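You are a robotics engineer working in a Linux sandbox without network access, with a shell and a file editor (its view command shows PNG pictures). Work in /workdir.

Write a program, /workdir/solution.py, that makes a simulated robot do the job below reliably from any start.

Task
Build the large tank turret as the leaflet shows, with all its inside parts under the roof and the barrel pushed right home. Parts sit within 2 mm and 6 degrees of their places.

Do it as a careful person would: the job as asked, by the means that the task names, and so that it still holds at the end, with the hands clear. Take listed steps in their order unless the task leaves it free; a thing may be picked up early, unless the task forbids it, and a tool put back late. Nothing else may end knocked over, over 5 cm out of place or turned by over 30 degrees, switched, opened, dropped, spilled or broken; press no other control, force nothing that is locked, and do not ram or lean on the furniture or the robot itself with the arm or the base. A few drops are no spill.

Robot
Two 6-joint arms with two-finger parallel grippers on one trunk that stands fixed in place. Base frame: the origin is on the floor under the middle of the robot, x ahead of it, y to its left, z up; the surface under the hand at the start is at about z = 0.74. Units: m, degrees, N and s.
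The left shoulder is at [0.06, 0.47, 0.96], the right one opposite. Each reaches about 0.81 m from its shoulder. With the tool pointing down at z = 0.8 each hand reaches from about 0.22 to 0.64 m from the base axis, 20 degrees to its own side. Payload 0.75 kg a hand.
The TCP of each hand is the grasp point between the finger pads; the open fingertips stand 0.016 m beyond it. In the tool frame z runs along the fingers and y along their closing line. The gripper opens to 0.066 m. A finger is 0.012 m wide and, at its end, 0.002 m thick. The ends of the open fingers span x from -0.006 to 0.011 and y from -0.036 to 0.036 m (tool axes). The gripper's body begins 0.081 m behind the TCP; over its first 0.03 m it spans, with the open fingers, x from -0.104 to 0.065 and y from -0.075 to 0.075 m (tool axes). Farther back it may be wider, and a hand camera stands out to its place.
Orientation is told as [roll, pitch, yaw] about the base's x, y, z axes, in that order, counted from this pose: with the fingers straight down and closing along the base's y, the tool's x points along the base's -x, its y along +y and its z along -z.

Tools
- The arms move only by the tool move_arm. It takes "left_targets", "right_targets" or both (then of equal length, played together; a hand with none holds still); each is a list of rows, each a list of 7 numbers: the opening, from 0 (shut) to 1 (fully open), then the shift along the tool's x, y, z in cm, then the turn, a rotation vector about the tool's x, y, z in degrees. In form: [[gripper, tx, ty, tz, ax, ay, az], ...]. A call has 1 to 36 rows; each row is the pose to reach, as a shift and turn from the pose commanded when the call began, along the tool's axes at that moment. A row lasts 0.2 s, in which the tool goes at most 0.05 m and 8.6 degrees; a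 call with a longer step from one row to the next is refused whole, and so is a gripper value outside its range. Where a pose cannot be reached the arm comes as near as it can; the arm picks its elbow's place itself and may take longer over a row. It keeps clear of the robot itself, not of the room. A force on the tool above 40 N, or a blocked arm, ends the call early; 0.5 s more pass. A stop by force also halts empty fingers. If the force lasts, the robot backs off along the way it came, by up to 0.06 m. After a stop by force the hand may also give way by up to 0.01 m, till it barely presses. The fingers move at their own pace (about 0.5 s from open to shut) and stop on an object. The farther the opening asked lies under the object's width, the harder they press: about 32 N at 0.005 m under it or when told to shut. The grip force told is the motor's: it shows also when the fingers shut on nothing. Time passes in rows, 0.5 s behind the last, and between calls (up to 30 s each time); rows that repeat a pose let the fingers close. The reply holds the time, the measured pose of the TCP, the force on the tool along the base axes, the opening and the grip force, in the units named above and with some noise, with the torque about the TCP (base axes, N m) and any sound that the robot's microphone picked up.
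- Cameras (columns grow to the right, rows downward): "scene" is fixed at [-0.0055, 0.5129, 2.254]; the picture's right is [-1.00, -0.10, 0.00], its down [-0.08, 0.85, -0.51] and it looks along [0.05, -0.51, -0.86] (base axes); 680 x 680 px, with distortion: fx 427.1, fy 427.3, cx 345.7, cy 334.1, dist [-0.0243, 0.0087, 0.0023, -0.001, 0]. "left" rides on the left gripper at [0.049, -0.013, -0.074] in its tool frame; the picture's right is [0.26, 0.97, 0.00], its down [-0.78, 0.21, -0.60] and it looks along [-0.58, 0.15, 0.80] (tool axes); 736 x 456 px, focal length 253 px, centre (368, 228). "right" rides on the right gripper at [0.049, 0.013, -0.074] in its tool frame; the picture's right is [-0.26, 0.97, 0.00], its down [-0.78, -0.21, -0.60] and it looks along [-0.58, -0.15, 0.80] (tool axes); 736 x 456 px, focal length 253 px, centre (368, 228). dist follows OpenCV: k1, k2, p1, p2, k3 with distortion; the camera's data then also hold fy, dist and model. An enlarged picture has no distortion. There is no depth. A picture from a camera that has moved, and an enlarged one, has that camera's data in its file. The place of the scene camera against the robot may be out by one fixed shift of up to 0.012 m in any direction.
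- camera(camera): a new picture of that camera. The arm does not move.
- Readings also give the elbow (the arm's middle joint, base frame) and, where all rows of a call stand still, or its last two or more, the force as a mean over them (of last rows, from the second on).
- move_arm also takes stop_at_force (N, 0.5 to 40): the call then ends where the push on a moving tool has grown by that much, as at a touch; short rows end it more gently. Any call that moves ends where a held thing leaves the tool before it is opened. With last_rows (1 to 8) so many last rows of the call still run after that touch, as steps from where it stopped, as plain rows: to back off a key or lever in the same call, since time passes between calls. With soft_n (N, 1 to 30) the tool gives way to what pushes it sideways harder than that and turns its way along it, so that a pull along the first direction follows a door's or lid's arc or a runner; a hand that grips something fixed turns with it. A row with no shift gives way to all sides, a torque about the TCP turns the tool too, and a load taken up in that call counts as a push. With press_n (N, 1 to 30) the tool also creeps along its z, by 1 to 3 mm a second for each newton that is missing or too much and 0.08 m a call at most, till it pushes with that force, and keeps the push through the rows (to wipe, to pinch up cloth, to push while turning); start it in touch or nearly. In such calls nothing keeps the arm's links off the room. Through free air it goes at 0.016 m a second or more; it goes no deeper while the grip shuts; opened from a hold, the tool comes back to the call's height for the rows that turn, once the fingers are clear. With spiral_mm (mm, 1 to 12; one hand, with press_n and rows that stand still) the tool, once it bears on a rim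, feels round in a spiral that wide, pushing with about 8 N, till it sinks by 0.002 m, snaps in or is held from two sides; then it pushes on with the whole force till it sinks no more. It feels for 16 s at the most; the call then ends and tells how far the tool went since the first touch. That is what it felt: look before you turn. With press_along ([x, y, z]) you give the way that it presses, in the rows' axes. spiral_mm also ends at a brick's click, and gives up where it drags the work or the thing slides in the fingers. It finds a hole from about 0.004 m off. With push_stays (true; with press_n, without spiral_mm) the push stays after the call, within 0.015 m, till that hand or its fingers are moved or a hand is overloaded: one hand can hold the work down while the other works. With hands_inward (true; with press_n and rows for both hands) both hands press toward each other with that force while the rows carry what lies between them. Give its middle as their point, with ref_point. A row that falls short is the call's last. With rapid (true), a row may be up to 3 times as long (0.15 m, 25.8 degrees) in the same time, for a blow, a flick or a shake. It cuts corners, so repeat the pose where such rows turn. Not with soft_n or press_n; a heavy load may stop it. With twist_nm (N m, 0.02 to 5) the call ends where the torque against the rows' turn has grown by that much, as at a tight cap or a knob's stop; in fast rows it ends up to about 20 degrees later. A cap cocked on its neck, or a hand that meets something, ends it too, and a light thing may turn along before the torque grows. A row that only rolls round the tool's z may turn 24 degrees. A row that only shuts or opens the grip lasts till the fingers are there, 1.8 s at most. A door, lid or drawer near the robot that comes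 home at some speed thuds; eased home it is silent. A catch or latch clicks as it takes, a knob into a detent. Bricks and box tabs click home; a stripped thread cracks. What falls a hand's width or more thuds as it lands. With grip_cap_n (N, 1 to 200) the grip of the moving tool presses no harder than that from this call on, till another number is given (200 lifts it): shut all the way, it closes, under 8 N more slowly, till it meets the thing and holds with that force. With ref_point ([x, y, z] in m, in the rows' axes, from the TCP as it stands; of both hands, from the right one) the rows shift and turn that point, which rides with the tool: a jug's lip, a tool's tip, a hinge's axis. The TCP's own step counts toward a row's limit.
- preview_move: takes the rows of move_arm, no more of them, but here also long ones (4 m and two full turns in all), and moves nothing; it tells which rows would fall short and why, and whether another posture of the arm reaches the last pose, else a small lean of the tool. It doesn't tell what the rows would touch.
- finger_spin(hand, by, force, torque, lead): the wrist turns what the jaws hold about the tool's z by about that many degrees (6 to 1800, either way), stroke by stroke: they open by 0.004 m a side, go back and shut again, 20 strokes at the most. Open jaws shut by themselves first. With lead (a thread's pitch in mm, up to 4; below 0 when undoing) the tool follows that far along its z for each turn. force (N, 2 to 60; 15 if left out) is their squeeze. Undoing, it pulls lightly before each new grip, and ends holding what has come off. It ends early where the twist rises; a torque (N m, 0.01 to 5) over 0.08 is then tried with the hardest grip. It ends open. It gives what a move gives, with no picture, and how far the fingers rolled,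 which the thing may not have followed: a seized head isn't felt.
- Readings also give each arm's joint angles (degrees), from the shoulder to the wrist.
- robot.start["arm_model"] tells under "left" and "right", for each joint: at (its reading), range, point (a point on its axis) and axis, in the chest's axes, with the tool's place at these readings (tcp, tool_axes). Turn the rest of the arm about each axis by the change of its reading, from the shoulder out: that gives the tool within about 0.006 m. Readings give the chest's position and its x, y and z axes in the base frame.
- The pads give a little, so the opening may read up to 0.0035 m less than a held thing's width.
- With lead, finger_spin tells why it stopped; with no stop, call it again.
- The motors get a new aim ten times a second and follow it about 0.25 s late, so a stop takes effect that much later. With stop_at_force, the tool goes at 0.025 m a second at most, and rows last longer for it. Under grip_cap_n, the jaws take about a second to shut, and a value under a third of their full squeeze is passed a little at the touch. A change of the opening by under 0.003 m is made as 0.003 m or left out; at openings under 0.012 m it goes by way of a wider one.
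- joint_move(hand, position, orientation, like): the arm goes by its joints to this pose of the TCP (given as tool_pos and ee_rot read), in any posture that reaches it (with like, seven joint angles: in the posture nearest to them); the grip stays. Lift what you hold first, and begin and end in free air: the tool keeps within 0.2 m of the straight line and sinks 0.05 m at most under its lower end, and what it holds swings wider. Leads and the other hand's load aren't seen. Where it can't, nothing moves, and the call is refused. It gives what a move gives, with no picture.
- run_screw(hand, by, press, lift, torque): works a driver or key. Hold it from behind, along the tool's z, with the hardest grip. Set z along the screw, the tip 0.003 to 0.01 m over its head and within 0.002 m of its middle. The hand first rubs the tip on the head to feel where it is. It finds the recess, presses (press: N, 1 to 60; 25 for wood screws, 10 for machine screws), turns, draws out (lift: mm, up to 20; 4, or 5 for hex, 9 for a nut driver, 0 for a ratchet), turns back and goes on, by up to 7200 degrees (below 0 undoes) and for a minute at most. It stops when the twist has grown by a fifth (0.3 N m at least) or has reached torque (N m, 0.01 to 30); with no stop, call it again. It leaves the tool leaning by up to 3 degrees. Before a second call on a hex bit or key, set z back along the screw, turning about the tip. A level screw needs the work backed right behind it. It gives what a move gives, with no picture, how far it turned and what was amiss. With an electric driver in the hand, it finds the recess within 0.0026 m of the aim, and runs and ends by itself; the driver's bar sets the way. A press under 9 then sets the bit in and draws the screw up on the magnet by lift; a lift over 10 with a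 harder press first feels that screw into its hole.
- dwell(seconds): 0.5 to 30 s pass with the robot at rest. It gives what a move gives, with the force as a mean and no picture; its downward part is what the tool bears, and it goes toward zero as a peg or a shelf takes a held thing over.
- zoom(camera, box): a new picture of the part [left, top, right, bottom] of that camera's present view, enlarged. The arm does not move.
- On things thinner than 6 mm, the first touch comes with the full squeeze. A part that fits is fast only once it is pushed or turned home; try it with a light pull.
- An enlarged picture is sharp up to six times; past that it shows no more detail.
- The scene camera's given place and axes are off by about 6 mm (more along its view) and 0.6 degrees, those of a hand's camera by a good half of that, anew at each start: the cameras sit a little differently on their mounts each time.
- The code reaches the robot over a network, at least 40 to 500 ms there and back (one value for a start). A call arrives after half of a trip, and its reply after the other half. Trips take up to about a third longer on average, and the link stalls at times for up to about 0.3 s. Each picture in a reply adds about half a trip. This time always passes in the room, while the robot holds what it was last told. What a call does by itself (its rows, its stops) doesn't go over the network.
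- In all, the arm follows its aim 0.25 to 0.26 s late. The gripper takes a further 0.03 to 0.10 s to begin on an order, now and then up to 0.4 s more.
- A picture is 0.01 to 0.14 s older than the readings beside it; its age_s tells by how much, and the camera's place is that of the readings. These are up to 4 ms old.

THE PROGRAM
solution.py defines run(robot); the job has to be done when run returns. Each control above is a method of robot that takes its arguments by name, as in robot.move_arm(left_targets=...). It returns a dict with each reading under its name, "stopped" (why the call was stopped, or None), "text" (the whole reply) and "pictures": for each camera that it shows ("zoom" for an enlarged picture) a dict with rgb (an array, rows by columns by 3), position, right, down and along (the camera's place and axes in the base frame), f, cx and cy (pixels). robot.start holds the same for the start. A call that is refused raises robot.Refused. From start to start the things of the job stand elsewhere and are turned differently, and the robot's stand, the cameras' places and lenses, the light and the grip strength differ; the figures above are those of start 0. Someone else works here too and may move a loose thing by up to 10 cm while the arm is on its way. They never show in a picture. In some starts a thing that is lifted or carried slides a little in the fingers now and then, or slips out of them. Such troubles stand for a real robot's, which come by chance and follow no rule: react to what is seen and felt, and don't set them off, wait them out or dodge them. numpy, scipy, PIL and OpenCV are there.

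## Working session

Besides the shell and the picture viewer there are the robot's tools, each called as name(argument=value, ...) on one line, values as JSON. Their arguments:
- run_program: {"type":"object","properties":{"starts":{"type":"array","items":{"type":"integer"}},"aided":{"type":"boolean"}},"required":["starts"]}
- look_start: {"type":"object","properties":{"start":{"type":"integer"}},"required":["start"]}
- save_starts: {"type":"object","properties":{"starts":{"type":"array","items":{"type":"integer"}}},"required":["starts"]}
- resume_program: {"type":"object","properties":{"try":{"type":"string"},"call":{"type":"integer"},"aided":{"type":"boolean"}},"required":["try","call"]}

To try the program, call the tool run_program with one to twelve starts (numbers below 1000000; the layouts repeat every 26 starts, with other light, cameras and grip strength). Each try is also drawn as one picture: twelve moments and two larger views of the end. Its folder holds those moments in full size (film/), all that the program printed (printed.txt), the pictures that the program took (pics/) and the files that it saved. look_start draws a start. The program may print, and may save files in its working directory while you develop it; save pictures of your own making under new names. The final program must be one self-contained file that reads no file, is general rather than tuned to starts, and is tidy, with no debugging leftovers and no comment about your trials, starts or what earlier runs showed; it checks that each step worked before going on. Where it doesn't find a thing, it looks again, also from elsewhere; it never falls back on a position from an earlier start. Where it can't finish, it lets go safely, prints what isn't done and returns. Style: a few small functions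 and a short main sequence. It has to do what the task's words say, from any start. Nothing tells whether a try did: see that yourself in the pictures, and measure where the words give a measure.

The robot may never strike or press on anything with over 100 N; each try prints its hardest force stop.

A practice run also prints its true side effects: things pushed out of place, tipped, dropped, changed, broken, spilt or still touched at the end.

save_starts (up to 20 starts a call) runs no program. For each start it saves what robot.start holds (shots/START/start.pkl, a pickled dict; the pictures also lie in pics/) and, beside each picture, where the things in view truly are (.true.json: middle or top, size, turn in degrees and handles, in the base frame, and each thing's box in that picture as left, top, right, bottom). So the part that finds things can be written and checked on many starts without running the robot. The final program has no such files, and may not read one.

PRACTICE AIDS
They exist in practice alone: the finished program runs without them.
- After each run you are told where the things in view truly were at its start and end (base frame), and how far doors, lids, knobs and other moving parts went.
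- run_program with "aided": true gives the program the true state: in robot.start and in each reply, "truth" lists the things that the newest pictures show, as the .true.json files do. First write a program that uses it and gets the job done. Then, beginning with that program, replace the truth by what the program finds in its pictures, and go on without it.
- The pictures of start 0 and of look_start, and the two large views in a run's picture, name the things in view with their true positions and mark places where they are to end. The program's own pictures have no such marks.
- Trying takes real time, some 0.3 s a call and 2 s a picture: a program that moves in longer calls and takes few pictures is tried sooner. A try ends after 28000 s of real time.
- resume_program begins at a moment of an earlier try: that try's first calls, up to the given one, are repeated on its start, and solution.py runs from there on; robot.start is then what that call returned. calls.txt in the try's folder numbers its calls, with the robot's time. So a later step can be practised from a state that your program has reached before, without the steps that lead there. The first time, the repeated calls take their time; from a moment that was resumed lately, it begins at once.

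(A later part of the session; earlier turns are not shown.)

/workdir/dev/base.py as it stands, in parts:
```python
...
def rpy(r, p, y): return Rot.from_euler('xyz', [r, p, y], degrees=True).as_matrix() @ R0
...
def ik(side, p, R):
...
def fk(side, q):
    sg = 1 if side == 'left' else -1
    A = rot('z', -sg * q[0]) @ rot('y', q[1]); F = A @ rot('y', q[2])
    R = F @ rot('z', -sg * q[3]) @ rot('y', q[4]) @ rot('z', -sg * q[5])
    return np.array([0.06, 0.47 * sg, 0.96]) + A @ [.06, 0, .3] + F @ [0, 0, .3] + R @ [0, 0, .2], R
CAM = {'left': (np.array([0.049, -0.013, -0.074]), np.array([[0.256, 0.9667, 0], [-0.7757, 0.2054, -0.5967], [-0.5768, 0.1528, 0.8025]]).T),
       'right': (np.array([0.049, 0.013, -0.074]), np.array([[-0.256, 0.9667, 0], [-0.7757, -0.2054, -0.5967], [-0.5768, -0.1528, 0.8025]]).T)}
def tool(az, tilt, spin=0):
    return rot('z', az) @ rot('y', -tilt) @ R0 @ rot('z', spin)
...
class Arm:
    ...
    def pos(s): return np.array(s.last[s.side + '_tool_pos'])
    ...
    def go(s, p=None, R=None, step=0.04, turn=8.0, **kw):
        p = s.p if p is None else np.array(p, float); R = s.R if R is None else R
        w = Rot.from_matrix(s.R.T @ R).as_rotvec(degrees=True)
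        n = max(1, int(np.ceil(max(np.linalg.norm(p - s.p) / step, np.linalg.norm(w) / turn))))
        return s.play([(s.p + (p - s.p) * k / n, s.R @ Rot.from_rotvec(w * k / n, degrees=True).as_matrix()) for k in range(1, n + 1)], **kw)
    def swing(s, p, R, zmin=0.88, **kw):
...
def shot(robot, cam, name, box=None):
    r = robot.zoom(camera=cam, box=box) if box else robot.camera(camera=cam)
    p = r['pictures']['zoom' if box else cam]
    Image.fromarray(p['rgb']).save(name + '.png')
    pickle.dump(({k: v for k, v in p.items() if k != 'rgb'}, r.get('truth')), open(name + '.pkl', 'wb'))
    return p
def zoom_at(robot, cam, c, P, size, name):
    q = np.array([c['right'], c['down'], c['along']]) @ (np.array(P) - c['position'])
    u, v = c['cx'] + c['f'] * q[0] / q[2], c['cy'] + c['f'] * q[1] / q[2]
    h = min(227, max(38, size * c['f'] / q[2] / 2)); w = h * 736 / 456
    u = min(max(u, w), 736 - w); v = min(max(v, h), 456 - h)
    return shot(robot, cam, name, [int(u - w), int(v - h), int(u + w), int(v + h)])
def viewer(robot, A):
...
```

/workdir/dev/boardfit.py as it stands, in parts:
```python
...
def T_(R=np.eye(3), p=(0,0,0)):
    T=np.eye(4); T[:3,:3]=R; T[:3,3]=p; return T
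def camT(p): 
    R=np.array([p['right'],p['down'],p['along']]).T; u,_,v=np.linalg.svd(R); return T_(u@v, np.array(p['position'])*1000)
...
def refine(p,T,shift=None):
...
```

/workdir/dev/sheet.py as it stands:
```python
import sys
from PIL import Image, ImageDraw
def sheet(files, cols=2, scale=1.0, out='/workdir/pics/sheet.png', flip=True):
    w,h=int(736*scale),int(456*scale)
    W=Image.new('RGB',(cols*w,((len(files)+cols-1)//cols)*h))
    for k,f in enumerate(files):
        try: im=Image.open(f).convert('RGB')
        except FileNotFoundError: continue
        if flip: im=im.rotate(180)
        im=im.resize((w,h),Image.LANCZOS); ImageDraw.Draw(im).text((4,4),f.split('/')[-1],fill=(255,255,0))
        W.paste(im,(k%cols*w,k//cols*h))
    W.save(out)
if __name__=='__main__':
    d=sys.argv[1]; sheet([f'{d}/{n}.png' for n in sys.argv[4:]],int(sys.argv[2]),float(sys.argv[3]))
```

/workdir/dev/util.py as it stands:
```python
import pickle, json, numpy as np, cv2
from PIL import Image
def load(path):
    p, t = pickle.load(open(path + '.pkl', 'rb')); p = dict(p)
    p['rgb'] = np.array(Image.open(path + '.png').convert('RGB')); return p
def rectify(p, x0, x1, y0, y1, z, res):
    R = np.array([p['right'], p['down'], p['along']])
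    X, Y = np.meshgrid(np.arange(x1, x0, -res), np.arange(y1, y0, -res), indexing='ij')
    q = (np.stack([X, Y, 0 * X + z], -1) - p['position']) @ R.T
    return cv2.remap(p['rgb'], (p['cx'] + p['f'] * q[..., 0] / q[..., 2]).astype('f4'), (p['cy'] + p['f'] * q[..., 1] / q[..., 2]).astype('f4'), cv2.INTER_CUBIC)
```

```bash
cd /workdir; cat dev/base.py > solution.py; cat >> solution.py <<'EOF'
DQ={'right':np.array([-0.57,-0.11,0.27,1.93,-0.48,-0.09]),'left':np.array([0.55,0,0,-1.8,0.4,-0.17])}
def run(robot):
    A = {'left': Arm(robot,'left'), 'right': Arm(robot,'right')}
    L, R = A['left'], A['right']
    home = {'left':[0.35,0.4,1.02],'right':[0.35,-0.4,1.02]}
    for s in A: A[s].swing(home[s], rpy(0,0,0))
    view = viewer(robot, A)
    S = [0.49,0.099,0.77]
    ex = [([0.50,0.06,0.755],.09),([0.49,0.14,0.755],.10),([0.49,0.0,0.78],.06)]
    view('left','shell_h',S,.2,-20,0,.18,ex)
    view('left','shell_i',S,.2,-110,15,.18,ex)
    view('left','shell_j',S,.2,40,30,.16,ex)
    view('left','shell_k',S,.2,-100,60,.20)
    view('left','breech_a',(0.55,0.249,0.766),.08,-107,60,.11)
    view('left','breech_b',(0.55,0.249,0.766),.08,-17,0,.09)
    view('left','roof_a',(0.534,0.398,0.76),.2,-20,0,.20,[((0.534,0.398,0.76),.1)])
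    view('left','roof_b',(0.534,0.398,0.76),.15,-15,65,.17)
    L.swing(home['left'], rpy(0,0,0))
    view('right','shell_l',S,.15,10,65,.2,[([0.49,0.0,0.78],.06)])
    view('right','shell_m',[0.49,0.0,0.78],.07,90,65,.10)
    view('right','shell_n',[0.49,0.0,0.78],.06,50,10,.08)
    R.swing(home['right'], rpy(0,0,0))
    def true(a,p,Rm): return fk(a.side, ik(a.side,p,Rm)-DQ[a.side])
    def show(a,b,name,P,yaw,g,size,poses):
        Rm=tool(yaw,0); P=np.array(P)
        a.swing(*true(a,P+[0,0,.06],Rm),g=g,hold=2)
        a.go(*true(a,P-[0,0,.004],Rm),step=.01,hold=2)
        a.go(g=0,hold=4); print(name,a.last[a.side+'_opening'],a.last[a.side+'_grasp_force'])
        a.go(P+[0,0,.08],step=.02)
        sg=1 if a.side=='left' else -1
        for k,(z,t,y) in enumerate(poses):
            a.swing([0.37,0.02*sg,z],tool(y*sg,t),hold=2)
            if k==0: b.swing([0.37,-0.10*sg,0.93],tool(80*sg,65),hold=2)
            c=shot(robot,b.side,f'{name}_{k}'); zoom_at(robot,b.side,c,a.pos()+.012*a.R[:,2],size,f'{name}_{k}z')
            if k==0:
                c=shot(robot,a.side,f'{name}_own')
        b.swing(home[b.side],rpy(0,0,0))
        a.swing(*true(a,P+[0,0,.06],Rm)); a.go(*true(a,P-[0,0,.003],Rm),step=.01,hold=2); a.go(g=g,hold=3); a.go(P+[0,0,.08])
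    po=[(0.915,0,0),(0.93,50,-80)]
    show(R,L,'hcupola',(0.424,-0.209,0.777),0,1,.08,po)
    show(R,L,'hwide',(0.407,-0.328,0.776),0,.5,.08,po)
    show(R,L,'hmantlet',(0.339-.003,-0.278+.003,0.771),-38,.7,.08,[(0.915,0,0),(0.915,0,-90),(0.915,0,90)])
    R.swing(home['right'], rpy(0,0,0))
    show(L,R,'hseat',(0.358,0.422,0.780),0,.6,.07,po)
    c,s=np.cos(np.radians(-105)),np.sin(np.radians(-105))
    show(L,R,'hroof',(0.534-.045*c,0.398-.045*s,0.775),-105,.7,.18,[(0.915,0,0),(0.96,0,0),(0.96,0,-90)])
EOF
```

```text
(no output)
```

run_program(starts=[10], aided=true)

```text
start 10: the program ran to its end; ended at 258 s after 135 calls; force stops 0; side effects: none; picture: runs/010_start10/film.png
truly, at the start (base frame, m): model breech middle [0.55, 0.249, 0.766], turned -17.0 degrees; model radio middle [0.383, 0.256, 0.761], turned 171.0 degrees; stowage rack middle [0.382, -0.132, 0.763], turned 47.0 degrees; round turret seat middle [0.358, 0.422, 0.761], turned -107.0 degrees; round turret seat middle [0.263, 0.337, 0.75], turned -96.0 degrees; turret roof middle [0.534, 0.398, 0.76], turned -105.0 degrees; turret cupola middle [0.424, -0.209, 0.759], turned 96.0 degrees; wide cupola hatch middle [0.407, -0.328, 0.758], turned -8.0 degrees; small roof hatch middle [0.276, -0.274, 0.754], turned -155.0 degrees; turret mantlet middle [0.339, -0.278, 0.763], turned 142.0 degrees; model barrel middle [0.323, -0.113, 0.764], turned -90.0 degrees; turret project board middle [0.435, 0.05, 0.752], turned -90.0 degrees; large turret shell middle [0.49, 0.099, 0.773], turned -90.0 degrees; turret leaflet middle [0.738, 0.061, 0.873], turned -96.0 degrees
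truly, at the end (base frame, m): model breech middle [0.55, 0.249, 0.766], turned -17.0 degrees; model radio middle [0.383, 0.256, 0.761], turned 171.0 degrees; stowage rack middle [0.382, -0.132, 0.763], turned 47.0 degrees; round turret seat middle [0.358, 0.416, 0.761], turned -105.0 degrees; round turret seat middle [0.263, 0.337, 0.75], turned -96.0 degrees; turret roof middle [0.548, 0.397, 0.759], turned -94.0 degrees; turret cupola middle [0.423, -0.204, 0.759], turned 97.0 degrees; wide cupola hatch middle [0.408, -0.323, 0.758], turned -10.0 degrees; small roof hatch middle [0.276, -0.274, 0.754], turned -155.0 degrees; turret mantlet middle [0.341, -0.272, 0.763], turned 140.0 degrees; model barrel middle [0.323, -0.113, 0.764], turned -90.0 degrees; large turret shell middle [0.49, 0.099, 0.773], turned -90.0 degrees; duster middle [0.531, -0.612, 0.756], its own corners [[0.473, -0.676, 0.741], [0.433, -0.604, 0.743], [0.617, -0.594, 0.741], [0.597, -0.681, 0.741]], 27% lying open; turret project board middle [0.435, 0.05, 0.752], turned -90.0 degrees; turret leaflet middle [0.738, 0.061, 0.873], turned -96.0 degrees
.8401] [-1.3 -0.2  2. ] err [ 1.9 -4.6  3.9] [-1.1 -0.5 -0.7] [1.0, -0.3, 3.2] [8.7, 5.4, 0.0, 128.9, 3.3, 44.8, 7.6] 
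left cmd [0.3594 0.4214 0.777 ] [-1.  -0.2  2.2] err [ 3.7 -4.5  3.3] [-1.1 -0.8 -0.4] [1.4, -1.1, 3.0] [8.7, 16.0, 0.0, 131.1, 3.6, 31.6, 7.6] 
left cmd [0.3594 0.4214 0.777 ] [-1.  -0.2  2.2] err [ 2.  -4.5  2.9] [-1.  -0.3  0.1] [-0.9, 1.2, 3.0] [8.7, 16.1, 0.0, 131.1, 3.6, 32.0, 8.0] 
left cmd [0.358 0.422 0.86 ] [-1.  -0.2  2.2] err [-6.1 -3.1 -4.9] [-0.8  1.1 -0.3] [-1.3, -0.8, -5.8] [8.6, 3.2, 0.0, 129.0, 2.6, 48.5, 8.7] 
left cmd [0.5471 0.4405 0.8351] [   0.7   -1.5 -103.5] err [-3.4 -7.7 -2.5] [-0.8  0.9  0.2] [-8.9, -0.3, 0.5] [3.4, 35.0, 0.0, 82.7, 2.7, 62.7, -101.1] 
left cmd [0.5471 0.441  0.7711] [   0.7   -1.4 -103.2] err [ 1.9 -6.8  2.3] [-0.9 -0.   0. ] [1.3, -0.4, 3.5] [3.3, 41.4, 0.0, 83.7, 2.8, 54.4, -101.6] 
left cmd [0.5471 0.441  0.7711] [   0.7   -1.4 -103.2] err [ 1.6 -6.5  1.4] [-0.8 -0.2  0. ] [4.8, -0.1, 4.3] [3.2, 41.4, 0.0, 84.0, 2.8, 54.0, -101.6] 
hroof 0.021 27.8
left cmd [0.5456 0.4415 0.855 ] [   0.7   -1.4 -103.2] err [ -6.9  -5.7 -15.1] [-0.7  1.9 -0.4] [0.1, -0.5, -6.6] [3.1, 34.0, 0.0, 82.9, 2.5, 64.5, -101.6] 
left cmd [0.37  0.02  0.915] [0. 0. 0.] err [-0.8  1.3  0.8] [ 0.4  0.3 -0.3] [-9.2, 13.6, -2.8] [55.4, 42.8, 0.0, 51.8, 0.1, 85.9, 55.1] 
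right cmd [ 0.37 -0.1   0.93] [  0. -65.  80.] err [3.5 0.2 5.9] [ 0.7 -0.4 -0.2] [1.5, 1.1, 3.3] [34.2, 14.5, 0.0, 121.9, 105.5, 42.4, -133.6] 
left cmd [0.37 0.02 0.96] [0. 0. 0.] err [-0.9  1.7 -2.2] [ 0.6  0.4 -0.2] [-8.8, 12.8, -5.0] [55.4, 42.8, 0.0, 43.7, 0.0, 94.2, 55.1] 
left cmd [0.37 0.02 0.96] [  0.   0. -90.] err [6.  3.5 0.5] [ 0.4 -0.3  1.1] [-3.0, 6.3, -1.5] [54.9, 43.0, 0.0, 42.8, -0.5, 94.3, -34.1] 
right cmd [ 0.35 -0.4   1.02] [0. 0. 0.] err [-3.4  1.7 -7.8] [0.8 1.4 0.5] [0.3, 1.0, -5.5] [13.3, -10.4, 0.0, 110.7, 1.1, 80.9, 12.6] 
left cmd [0.5471 0.4405 0.8351] [   0.7   -1.5 -103.5] err [ 2.8 -2.4 -0.4] [-0.6 -0.1  0.2] [1.4, -0.8, 2.4] [2.8, 35.3, 0.0, 81.8, 2.5, 62.5, -101.7] 
left cmd [0.5471 0.441  0.7721] [   0.7   -1.4 -103.2] err [ 1.7 -3.2  2.2] [-0.8  0.1  0.2] [-1.6, 1.1, 4.8] [2.8, 41.3, 0.0, 83.7, 2.7, 54.6, -101.8] 
left cmd [0.5471 0.441  0.7721] [   0.7   -1.4 -103.2] err [ 1.3 -4.1  1.1] [-1.1  0.   0.3] [-1.8, -0.2, 3.3] [2.9, 41.4, 0.0, 83.9, 3.1, 54.3, -101.8] 
left cmd [0.5456 0.4415 0.855 ] [   0.7   -1.4 -103.2] err [ -5.2  -4.1 -15.2] [-1.   2.2 -0.2] [0.0, -0.1, -5.6] [2.8, 34.5, 0.0, 82.1, 2.8, 65.1, -101.8]
```

```bash
cd /workdir; grep -v "^left\|^right" runs/010_start10/printed.txt; python3 dev/sheet.py runs/010_start10 3 .75 hcupola_{0z,1z,own} hwide_{0z,1z,own} hmantlet_{0z,1z,2z} hseat_{0z,1z,own} hroof_{0z,1z,2z}; cp pics/sheet.png pics/sheet2.png;  python3 dev/sheet.py runs/010_start10 3 .75 shell_{h,i,j,k,l,m,n}z shell_lz0 breech_{a,b}z roof_{a,b}z
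```

```text
skip shell_h
shell_i tilt 15
shell_j tilt 30
shell_k tilt 60
breech_a tilt 60
breech_b tilt 0
roof_a tilt 0
roof_b tilt 30
shell_l tilt 65
shell_m tilt 65
skip shell_n
hcupola 0.0444 28.7
hwide 0.0115 28.1
hmantlet 0.0343 27.7
hseat 0.0206 28.0
hroof 0.021 27.8
```

View /workdir/pics/sheet2.png

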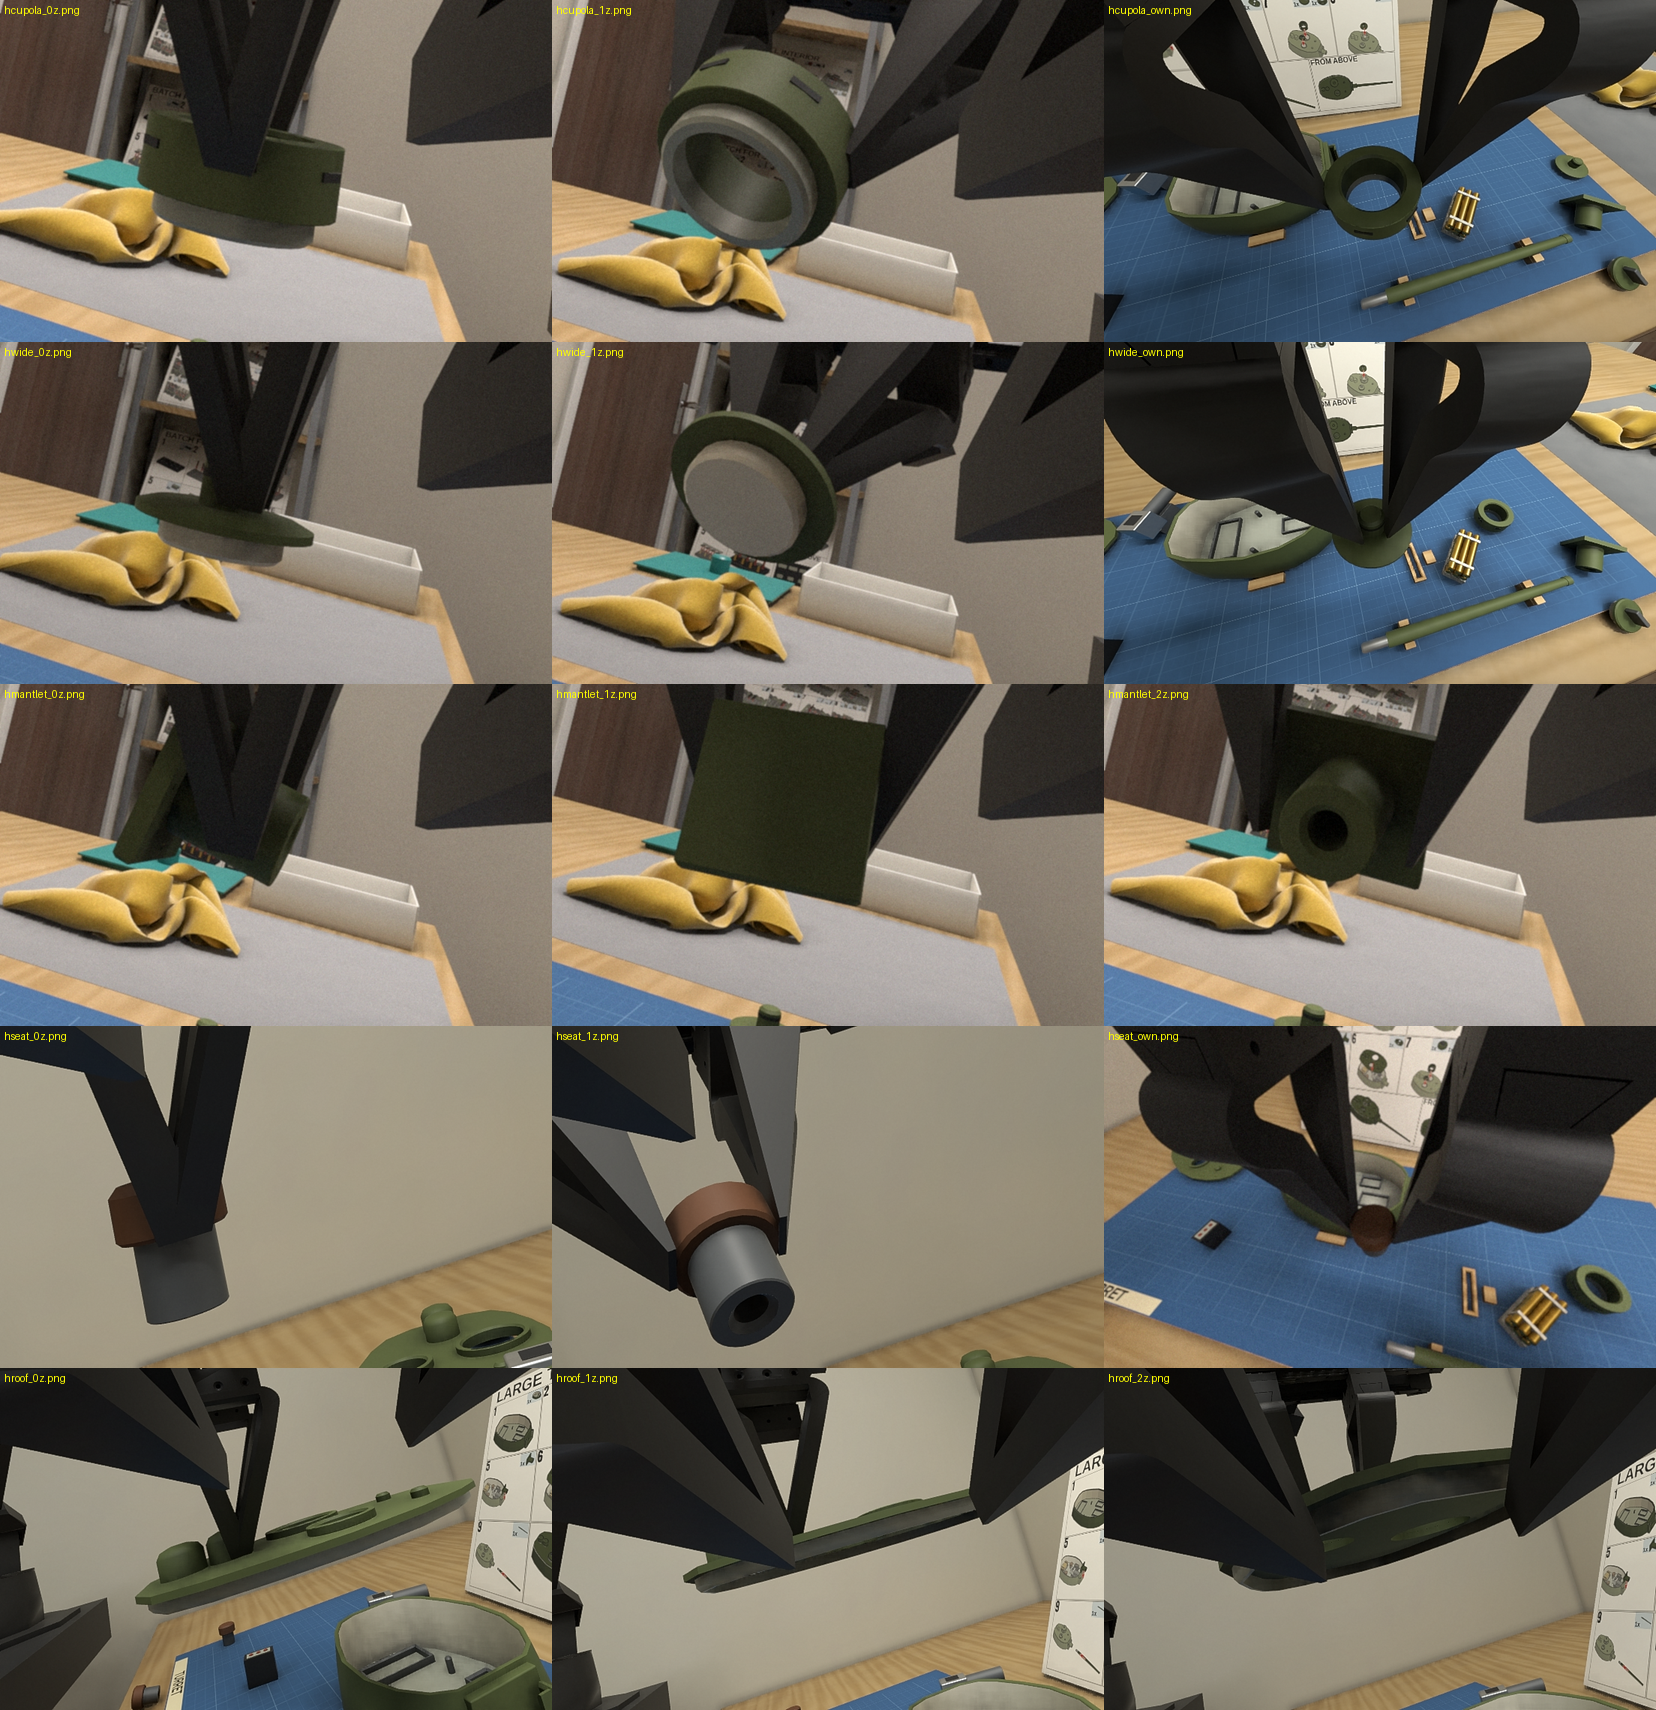

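View /workdir/pics/sheet.png

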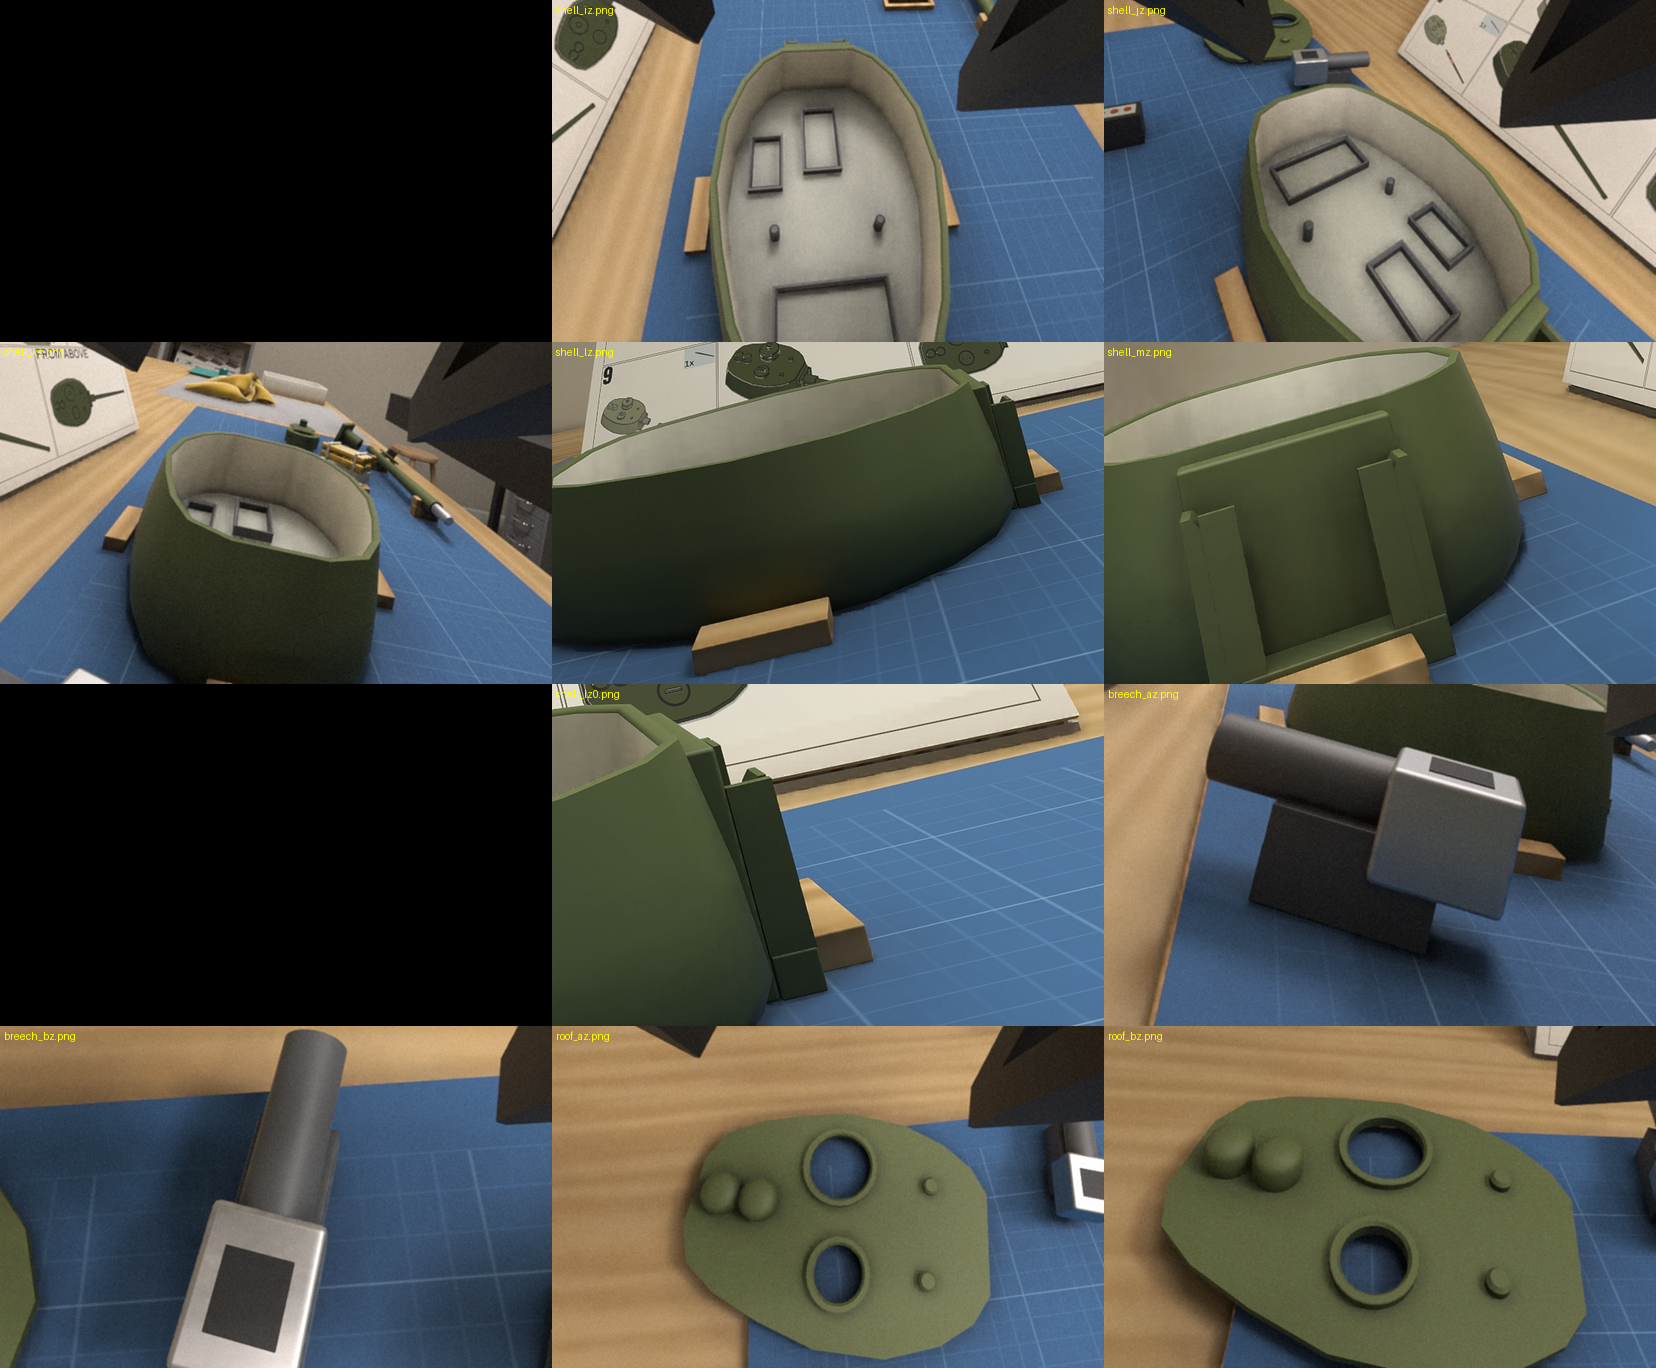

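```bash
cd /workdir; cat > dev/allcams.py <<'EOF'
import sys; sys.path.insert(0,'/workdir/dev')
from boardfit import *
import base, glob
np.set_printoptions(suppress=True,linewidth=200,precision=2)
X={'left':[0.55,-0.02,0.01,-1.8,0.4,-0.17,-0.04,0.11,-0.05,-1.63,1.55,0.85,0.03,-0.02,0,0.85,1.28,-0.7],'right':[-0.57,-0.11,0.27,1.93,-0.48,-0.09,0.16,0.01,-0.11,-4.17,-5.93,4.58,-0.01,-0.02,0,0.98,-2.35,0.68]}
def ex(x): return T_(Rot.from_rotvec(x[:3],degrees=True).as_matrix(),x[3:6])
def prior(p,side):
    def FK(q): p,R=base.fk(side,q); return T_(R,p*1000)
    C=camT(p); M=T_(base.CAM[side][1],base.CAM[side][0]*1000); t=C@np.linalg.inv(M)
    q=base.ik(side,t[:3,3]/1000,Rot.from_matrix(t[:3,:3]).as_matrix()); x=np.array(X[side])
    return T_(p=[-435,-50,-748])@ex(x[12:])@FK(q+x[:6])@np.linalg.inv(FK(q))@C@ex(x[6:12])
out={}
names=[f[:-6] for r in ('007','010') for f in sorted(glob.glob(f'runs/{r}_start10/*_r.pkl'))]+['runs/006_start10/shell_'+c for c in 'abceg']+['runs/006_start10/breech_%d'%k for k in range(3)]+[f[:-4] for f in glob.glob('runs/010_start10/h*_[012].pkl')]
for n in names:
    p=load(n); b=n.split('/')[-1]
    side='left' if b.split('_')[0] in ('radio','roof','seat','seatb','breech','hcupola','hwide','hmantlet') or b in ['shell_'+c for c in 'abcijk'] else 'right'
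    T0=prior(p,side)
    try:
        T,med,cnt,_=refine(p,T0); T,med,cnt,_=refine(p,T)
    except Exception: T,med,cnt=T0,9,0
    d=T[:3,3]-T0[:3,3]
    if np.linalg.norm(d)>4 or cnt<100: T=T0; med=9
    out[b]=(n,T); print(b,d,round(med,2),cnt,end=' | ')
pickle.dump(out,open('dev/cams2.pkl','wb'))
EOF
python3 dev/allcams.py; cat >> dev/util.py <<'EOF'
def cpic(name, suffix=''):
    n, T = pickle.load(open('/workdir/dev/cams2.pkl', 'rb'))[name]
    p = load('/workdir/' + n + suffix); p['T'] = T
    if suffix:
        f = load('/workdir/' + n)
        def cT(p):
            u,_,v=np.linalg.svd(np.array([p['right'],p['down'],p['along']]).T); T=np.eye(4); T[:3,:3]=u@v; T[:3,3]=np.array(p['position'])*1000; return T
        p['T'] = T @ np.linalg.inv(cT(f)) @ cT(p)
    return p
def plane(p, O, U, V, ur, vr, res, tick=10):
    "rectify onto plane O+uU+vV (board mm), draw ticks"
    C = np.linalg.inv(p['T']); u, v = np.meshgrid(np.arange(ur[0], ur[1], res), np.arange(vr[1], vr[0], -res))
    q = (np.array(O) + u[..., None] * np.array(U) + v[..., None] * np.array(V)) @ C[:3, :3].T + C[:3, 3]
    im = cv2.remap(p['rgb'], (p['cx'] - .5 + p['f'] * q[..., 0] / q[..., 2]).astype('f4'), (p['cy'] - .5 + p['f'] * q[..., 1] / q[..., 2]).astype('f4'), cv2.INTER_CUBIC)
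    im = (255 * (im / 255) ** .7).astype('u1')
    for a in range(int(np.ceil(ur[0] / tick)) * tick, int(ur[1]), tick):
        x = int(round((a - ur[0]) / res)); cv2.putText(im, str(a), (x - 8, 12), 0, .4, (255, 255, 0), 1)
        for b in range(int(np.ceil(vr[0] / tick)) * tick, int(vr[1]), tick):
            y = int(round((vr[1] - b) / res)); cv2.drawMarker(im, (x, y), (255, 0, 0), cv2.MARKER_CROSS, 5); cv2.putText(im, str(b), (0, y + 4), 0, .4, (255, 255, 0), 1)
    return im
EOF
python3 - <<'EOF'
import sys; sys.path.insert(0,'dev')
from util import *
U,V=[0,-1,0],[1,0,0]
a=plane(cpic('shell_i','z'),[55,50,50],U,V,(-105,105),(-70,70),.2)
b=plane(cpic('shell_j','z'),[55,50,4],U,V,(-105,105),(-70,70),.2)
Image.fromarray(np.vstack([a,b])).save('pics/rect.png')
EOF
```

```text
barrel_0 [-0.74  0.43 -0.36] 0.13 928 | barrel_1 [0.26 0.02 0.85] 0.08 584 | barrel_2 [-0.07 -0.3  -1.35] 0.19 403 | cupola_0 [-0.01  0.29  0.11] 0.14 933 | cupola_1 [ 0.71 -0.02  0.51] 0.08 684 | cupola_2 [ 0.47 -0.17 -0.18] 0.16 494 | mantlet_0 [-0.5   0.65  0.21] 0.1 671 | mantlet_1 [-0.04 -0.3   0.5 ] 0.08 638 | mantlet_2 [-0.04 -0.73 -0.51] 0.21 369 | rack_0 [-0.27  0.51 -0.33] 0.14 1107 | rack_1 [ 0.55 -0.    0.69] 0.06 624 | rack_2 [ 0.12 -0.31 -0.53] 0.17 497 | radio_0 [-0.61 -0.28 -0.74] 0.21 849 | radio_1 [0.17 0.09 0.51] 0.26 561 | radio_2 [ 0.03 -0.03 -1.02] 0.2 441 | roof_0 [ 1.04 -0.6   0.65] 0.19 178 | roof_1 [1.55 0.35 1.14] 0.25 313 | roof_2 [0. 0. 0.] 9 0 | seat_0 [-0.19 -0.76  0.75] 0.2 484 | seat_1 [-0.07  0.42  0.42] 0.33 373 | seat_2 [ 0.1   0.39 -0.39] 0.26 298 | seatb_0 [-0.62 -0.72 -0.51] 0.25 466 | seatb_1 [-0.63  0.18  0.53] 0.2 358 | seatb_2 [-0.33  0.34 -1.42] 0.21 242 | small_0 [-0.47  0.16 -0.25] 0.11 491 | small_1 [ 0.08 -0.32  0.34] 0.08 462 | small_2 [ 0.38 -1.18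 -1.27] 0.33 167 | wide_0 [0.21 0.32 0.71] 0.08 599 | wide_1 [ 0.37 -0.61  0.28] 0.09 527 | wide_2 [-0.03 -0.47  0.06] 0.15 257 | breech_a [ 2.49 -1.27 -0.32] 0.34 194 | breech_b [ 0.   -0.05 -0.67] 0.22 136 | roof_a [ 1.47 -1.45  1.24] 0.18 199 | roof_b [-0.98 -1.83  0.73] 0.3 158 | shell_i [ 0.97 -1.52 -0.08] 0.25 384 | shell_j [ 0.15 -1.34 -1.23] 0.24 490 | shell_k [1.91 0.11 0.61] 0.24 139 | shell_l [ 0.68 -0.17 -1.64] 0.13 402 | shell_m [ 1.25 -0.33  0.35] 0.07 270 | shell_a [ 1.7  -1.38 -0.64] 0.24 282 | shell_b [ 0.98 -0.55  0.18] 0.21 364 | shell_c [ 0.64 -1.35 -1.56] 0.26 364 | shell_e [0.73 0.03 0.35] 0.1 414 | shell_g [ 0.87 -0.    0.07] 0.12 502 | breech_0 [ 1.14 -0.32 -0.64] 0.15 112 | breech_1 [1.66 0.23 0.87] 0.26 228 | breech_2 [ 1.34  0.12 -1.17] 9 64 | hmantlet_1 [-0.04  0.03  1.37] 0.18 218 | hroof_0 [-0.08 -0.47  0.95] 0.11 233 | hroof_1 [ 0.08 -0.16  0.69] 0.11 238 | hroof_2 [0.06 0.04 0.69] 0.12 245 | hmantlet_0 [-0.61  0.12  1.78] 0.19 221 | hseat_0 [ 0.05 -0.61  0.36] 0.1 234 | hcupola_0 [-0.39  0.15  1.4 ] 0.2 234 | hwide_0 [-1.23 -0.53  1.68] 0.24 212 | hwide_1 [-0.65  0.17  1.66] 0.2 216 | hmantlet_2 [0.43 0.42 1.33] 0.24 223 | hcupola_1 [-0.62  0.5   1.17] 0.19 231 | hseat_1 [ 0.02 -0.26  0.32] 0.11 228 | 
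```

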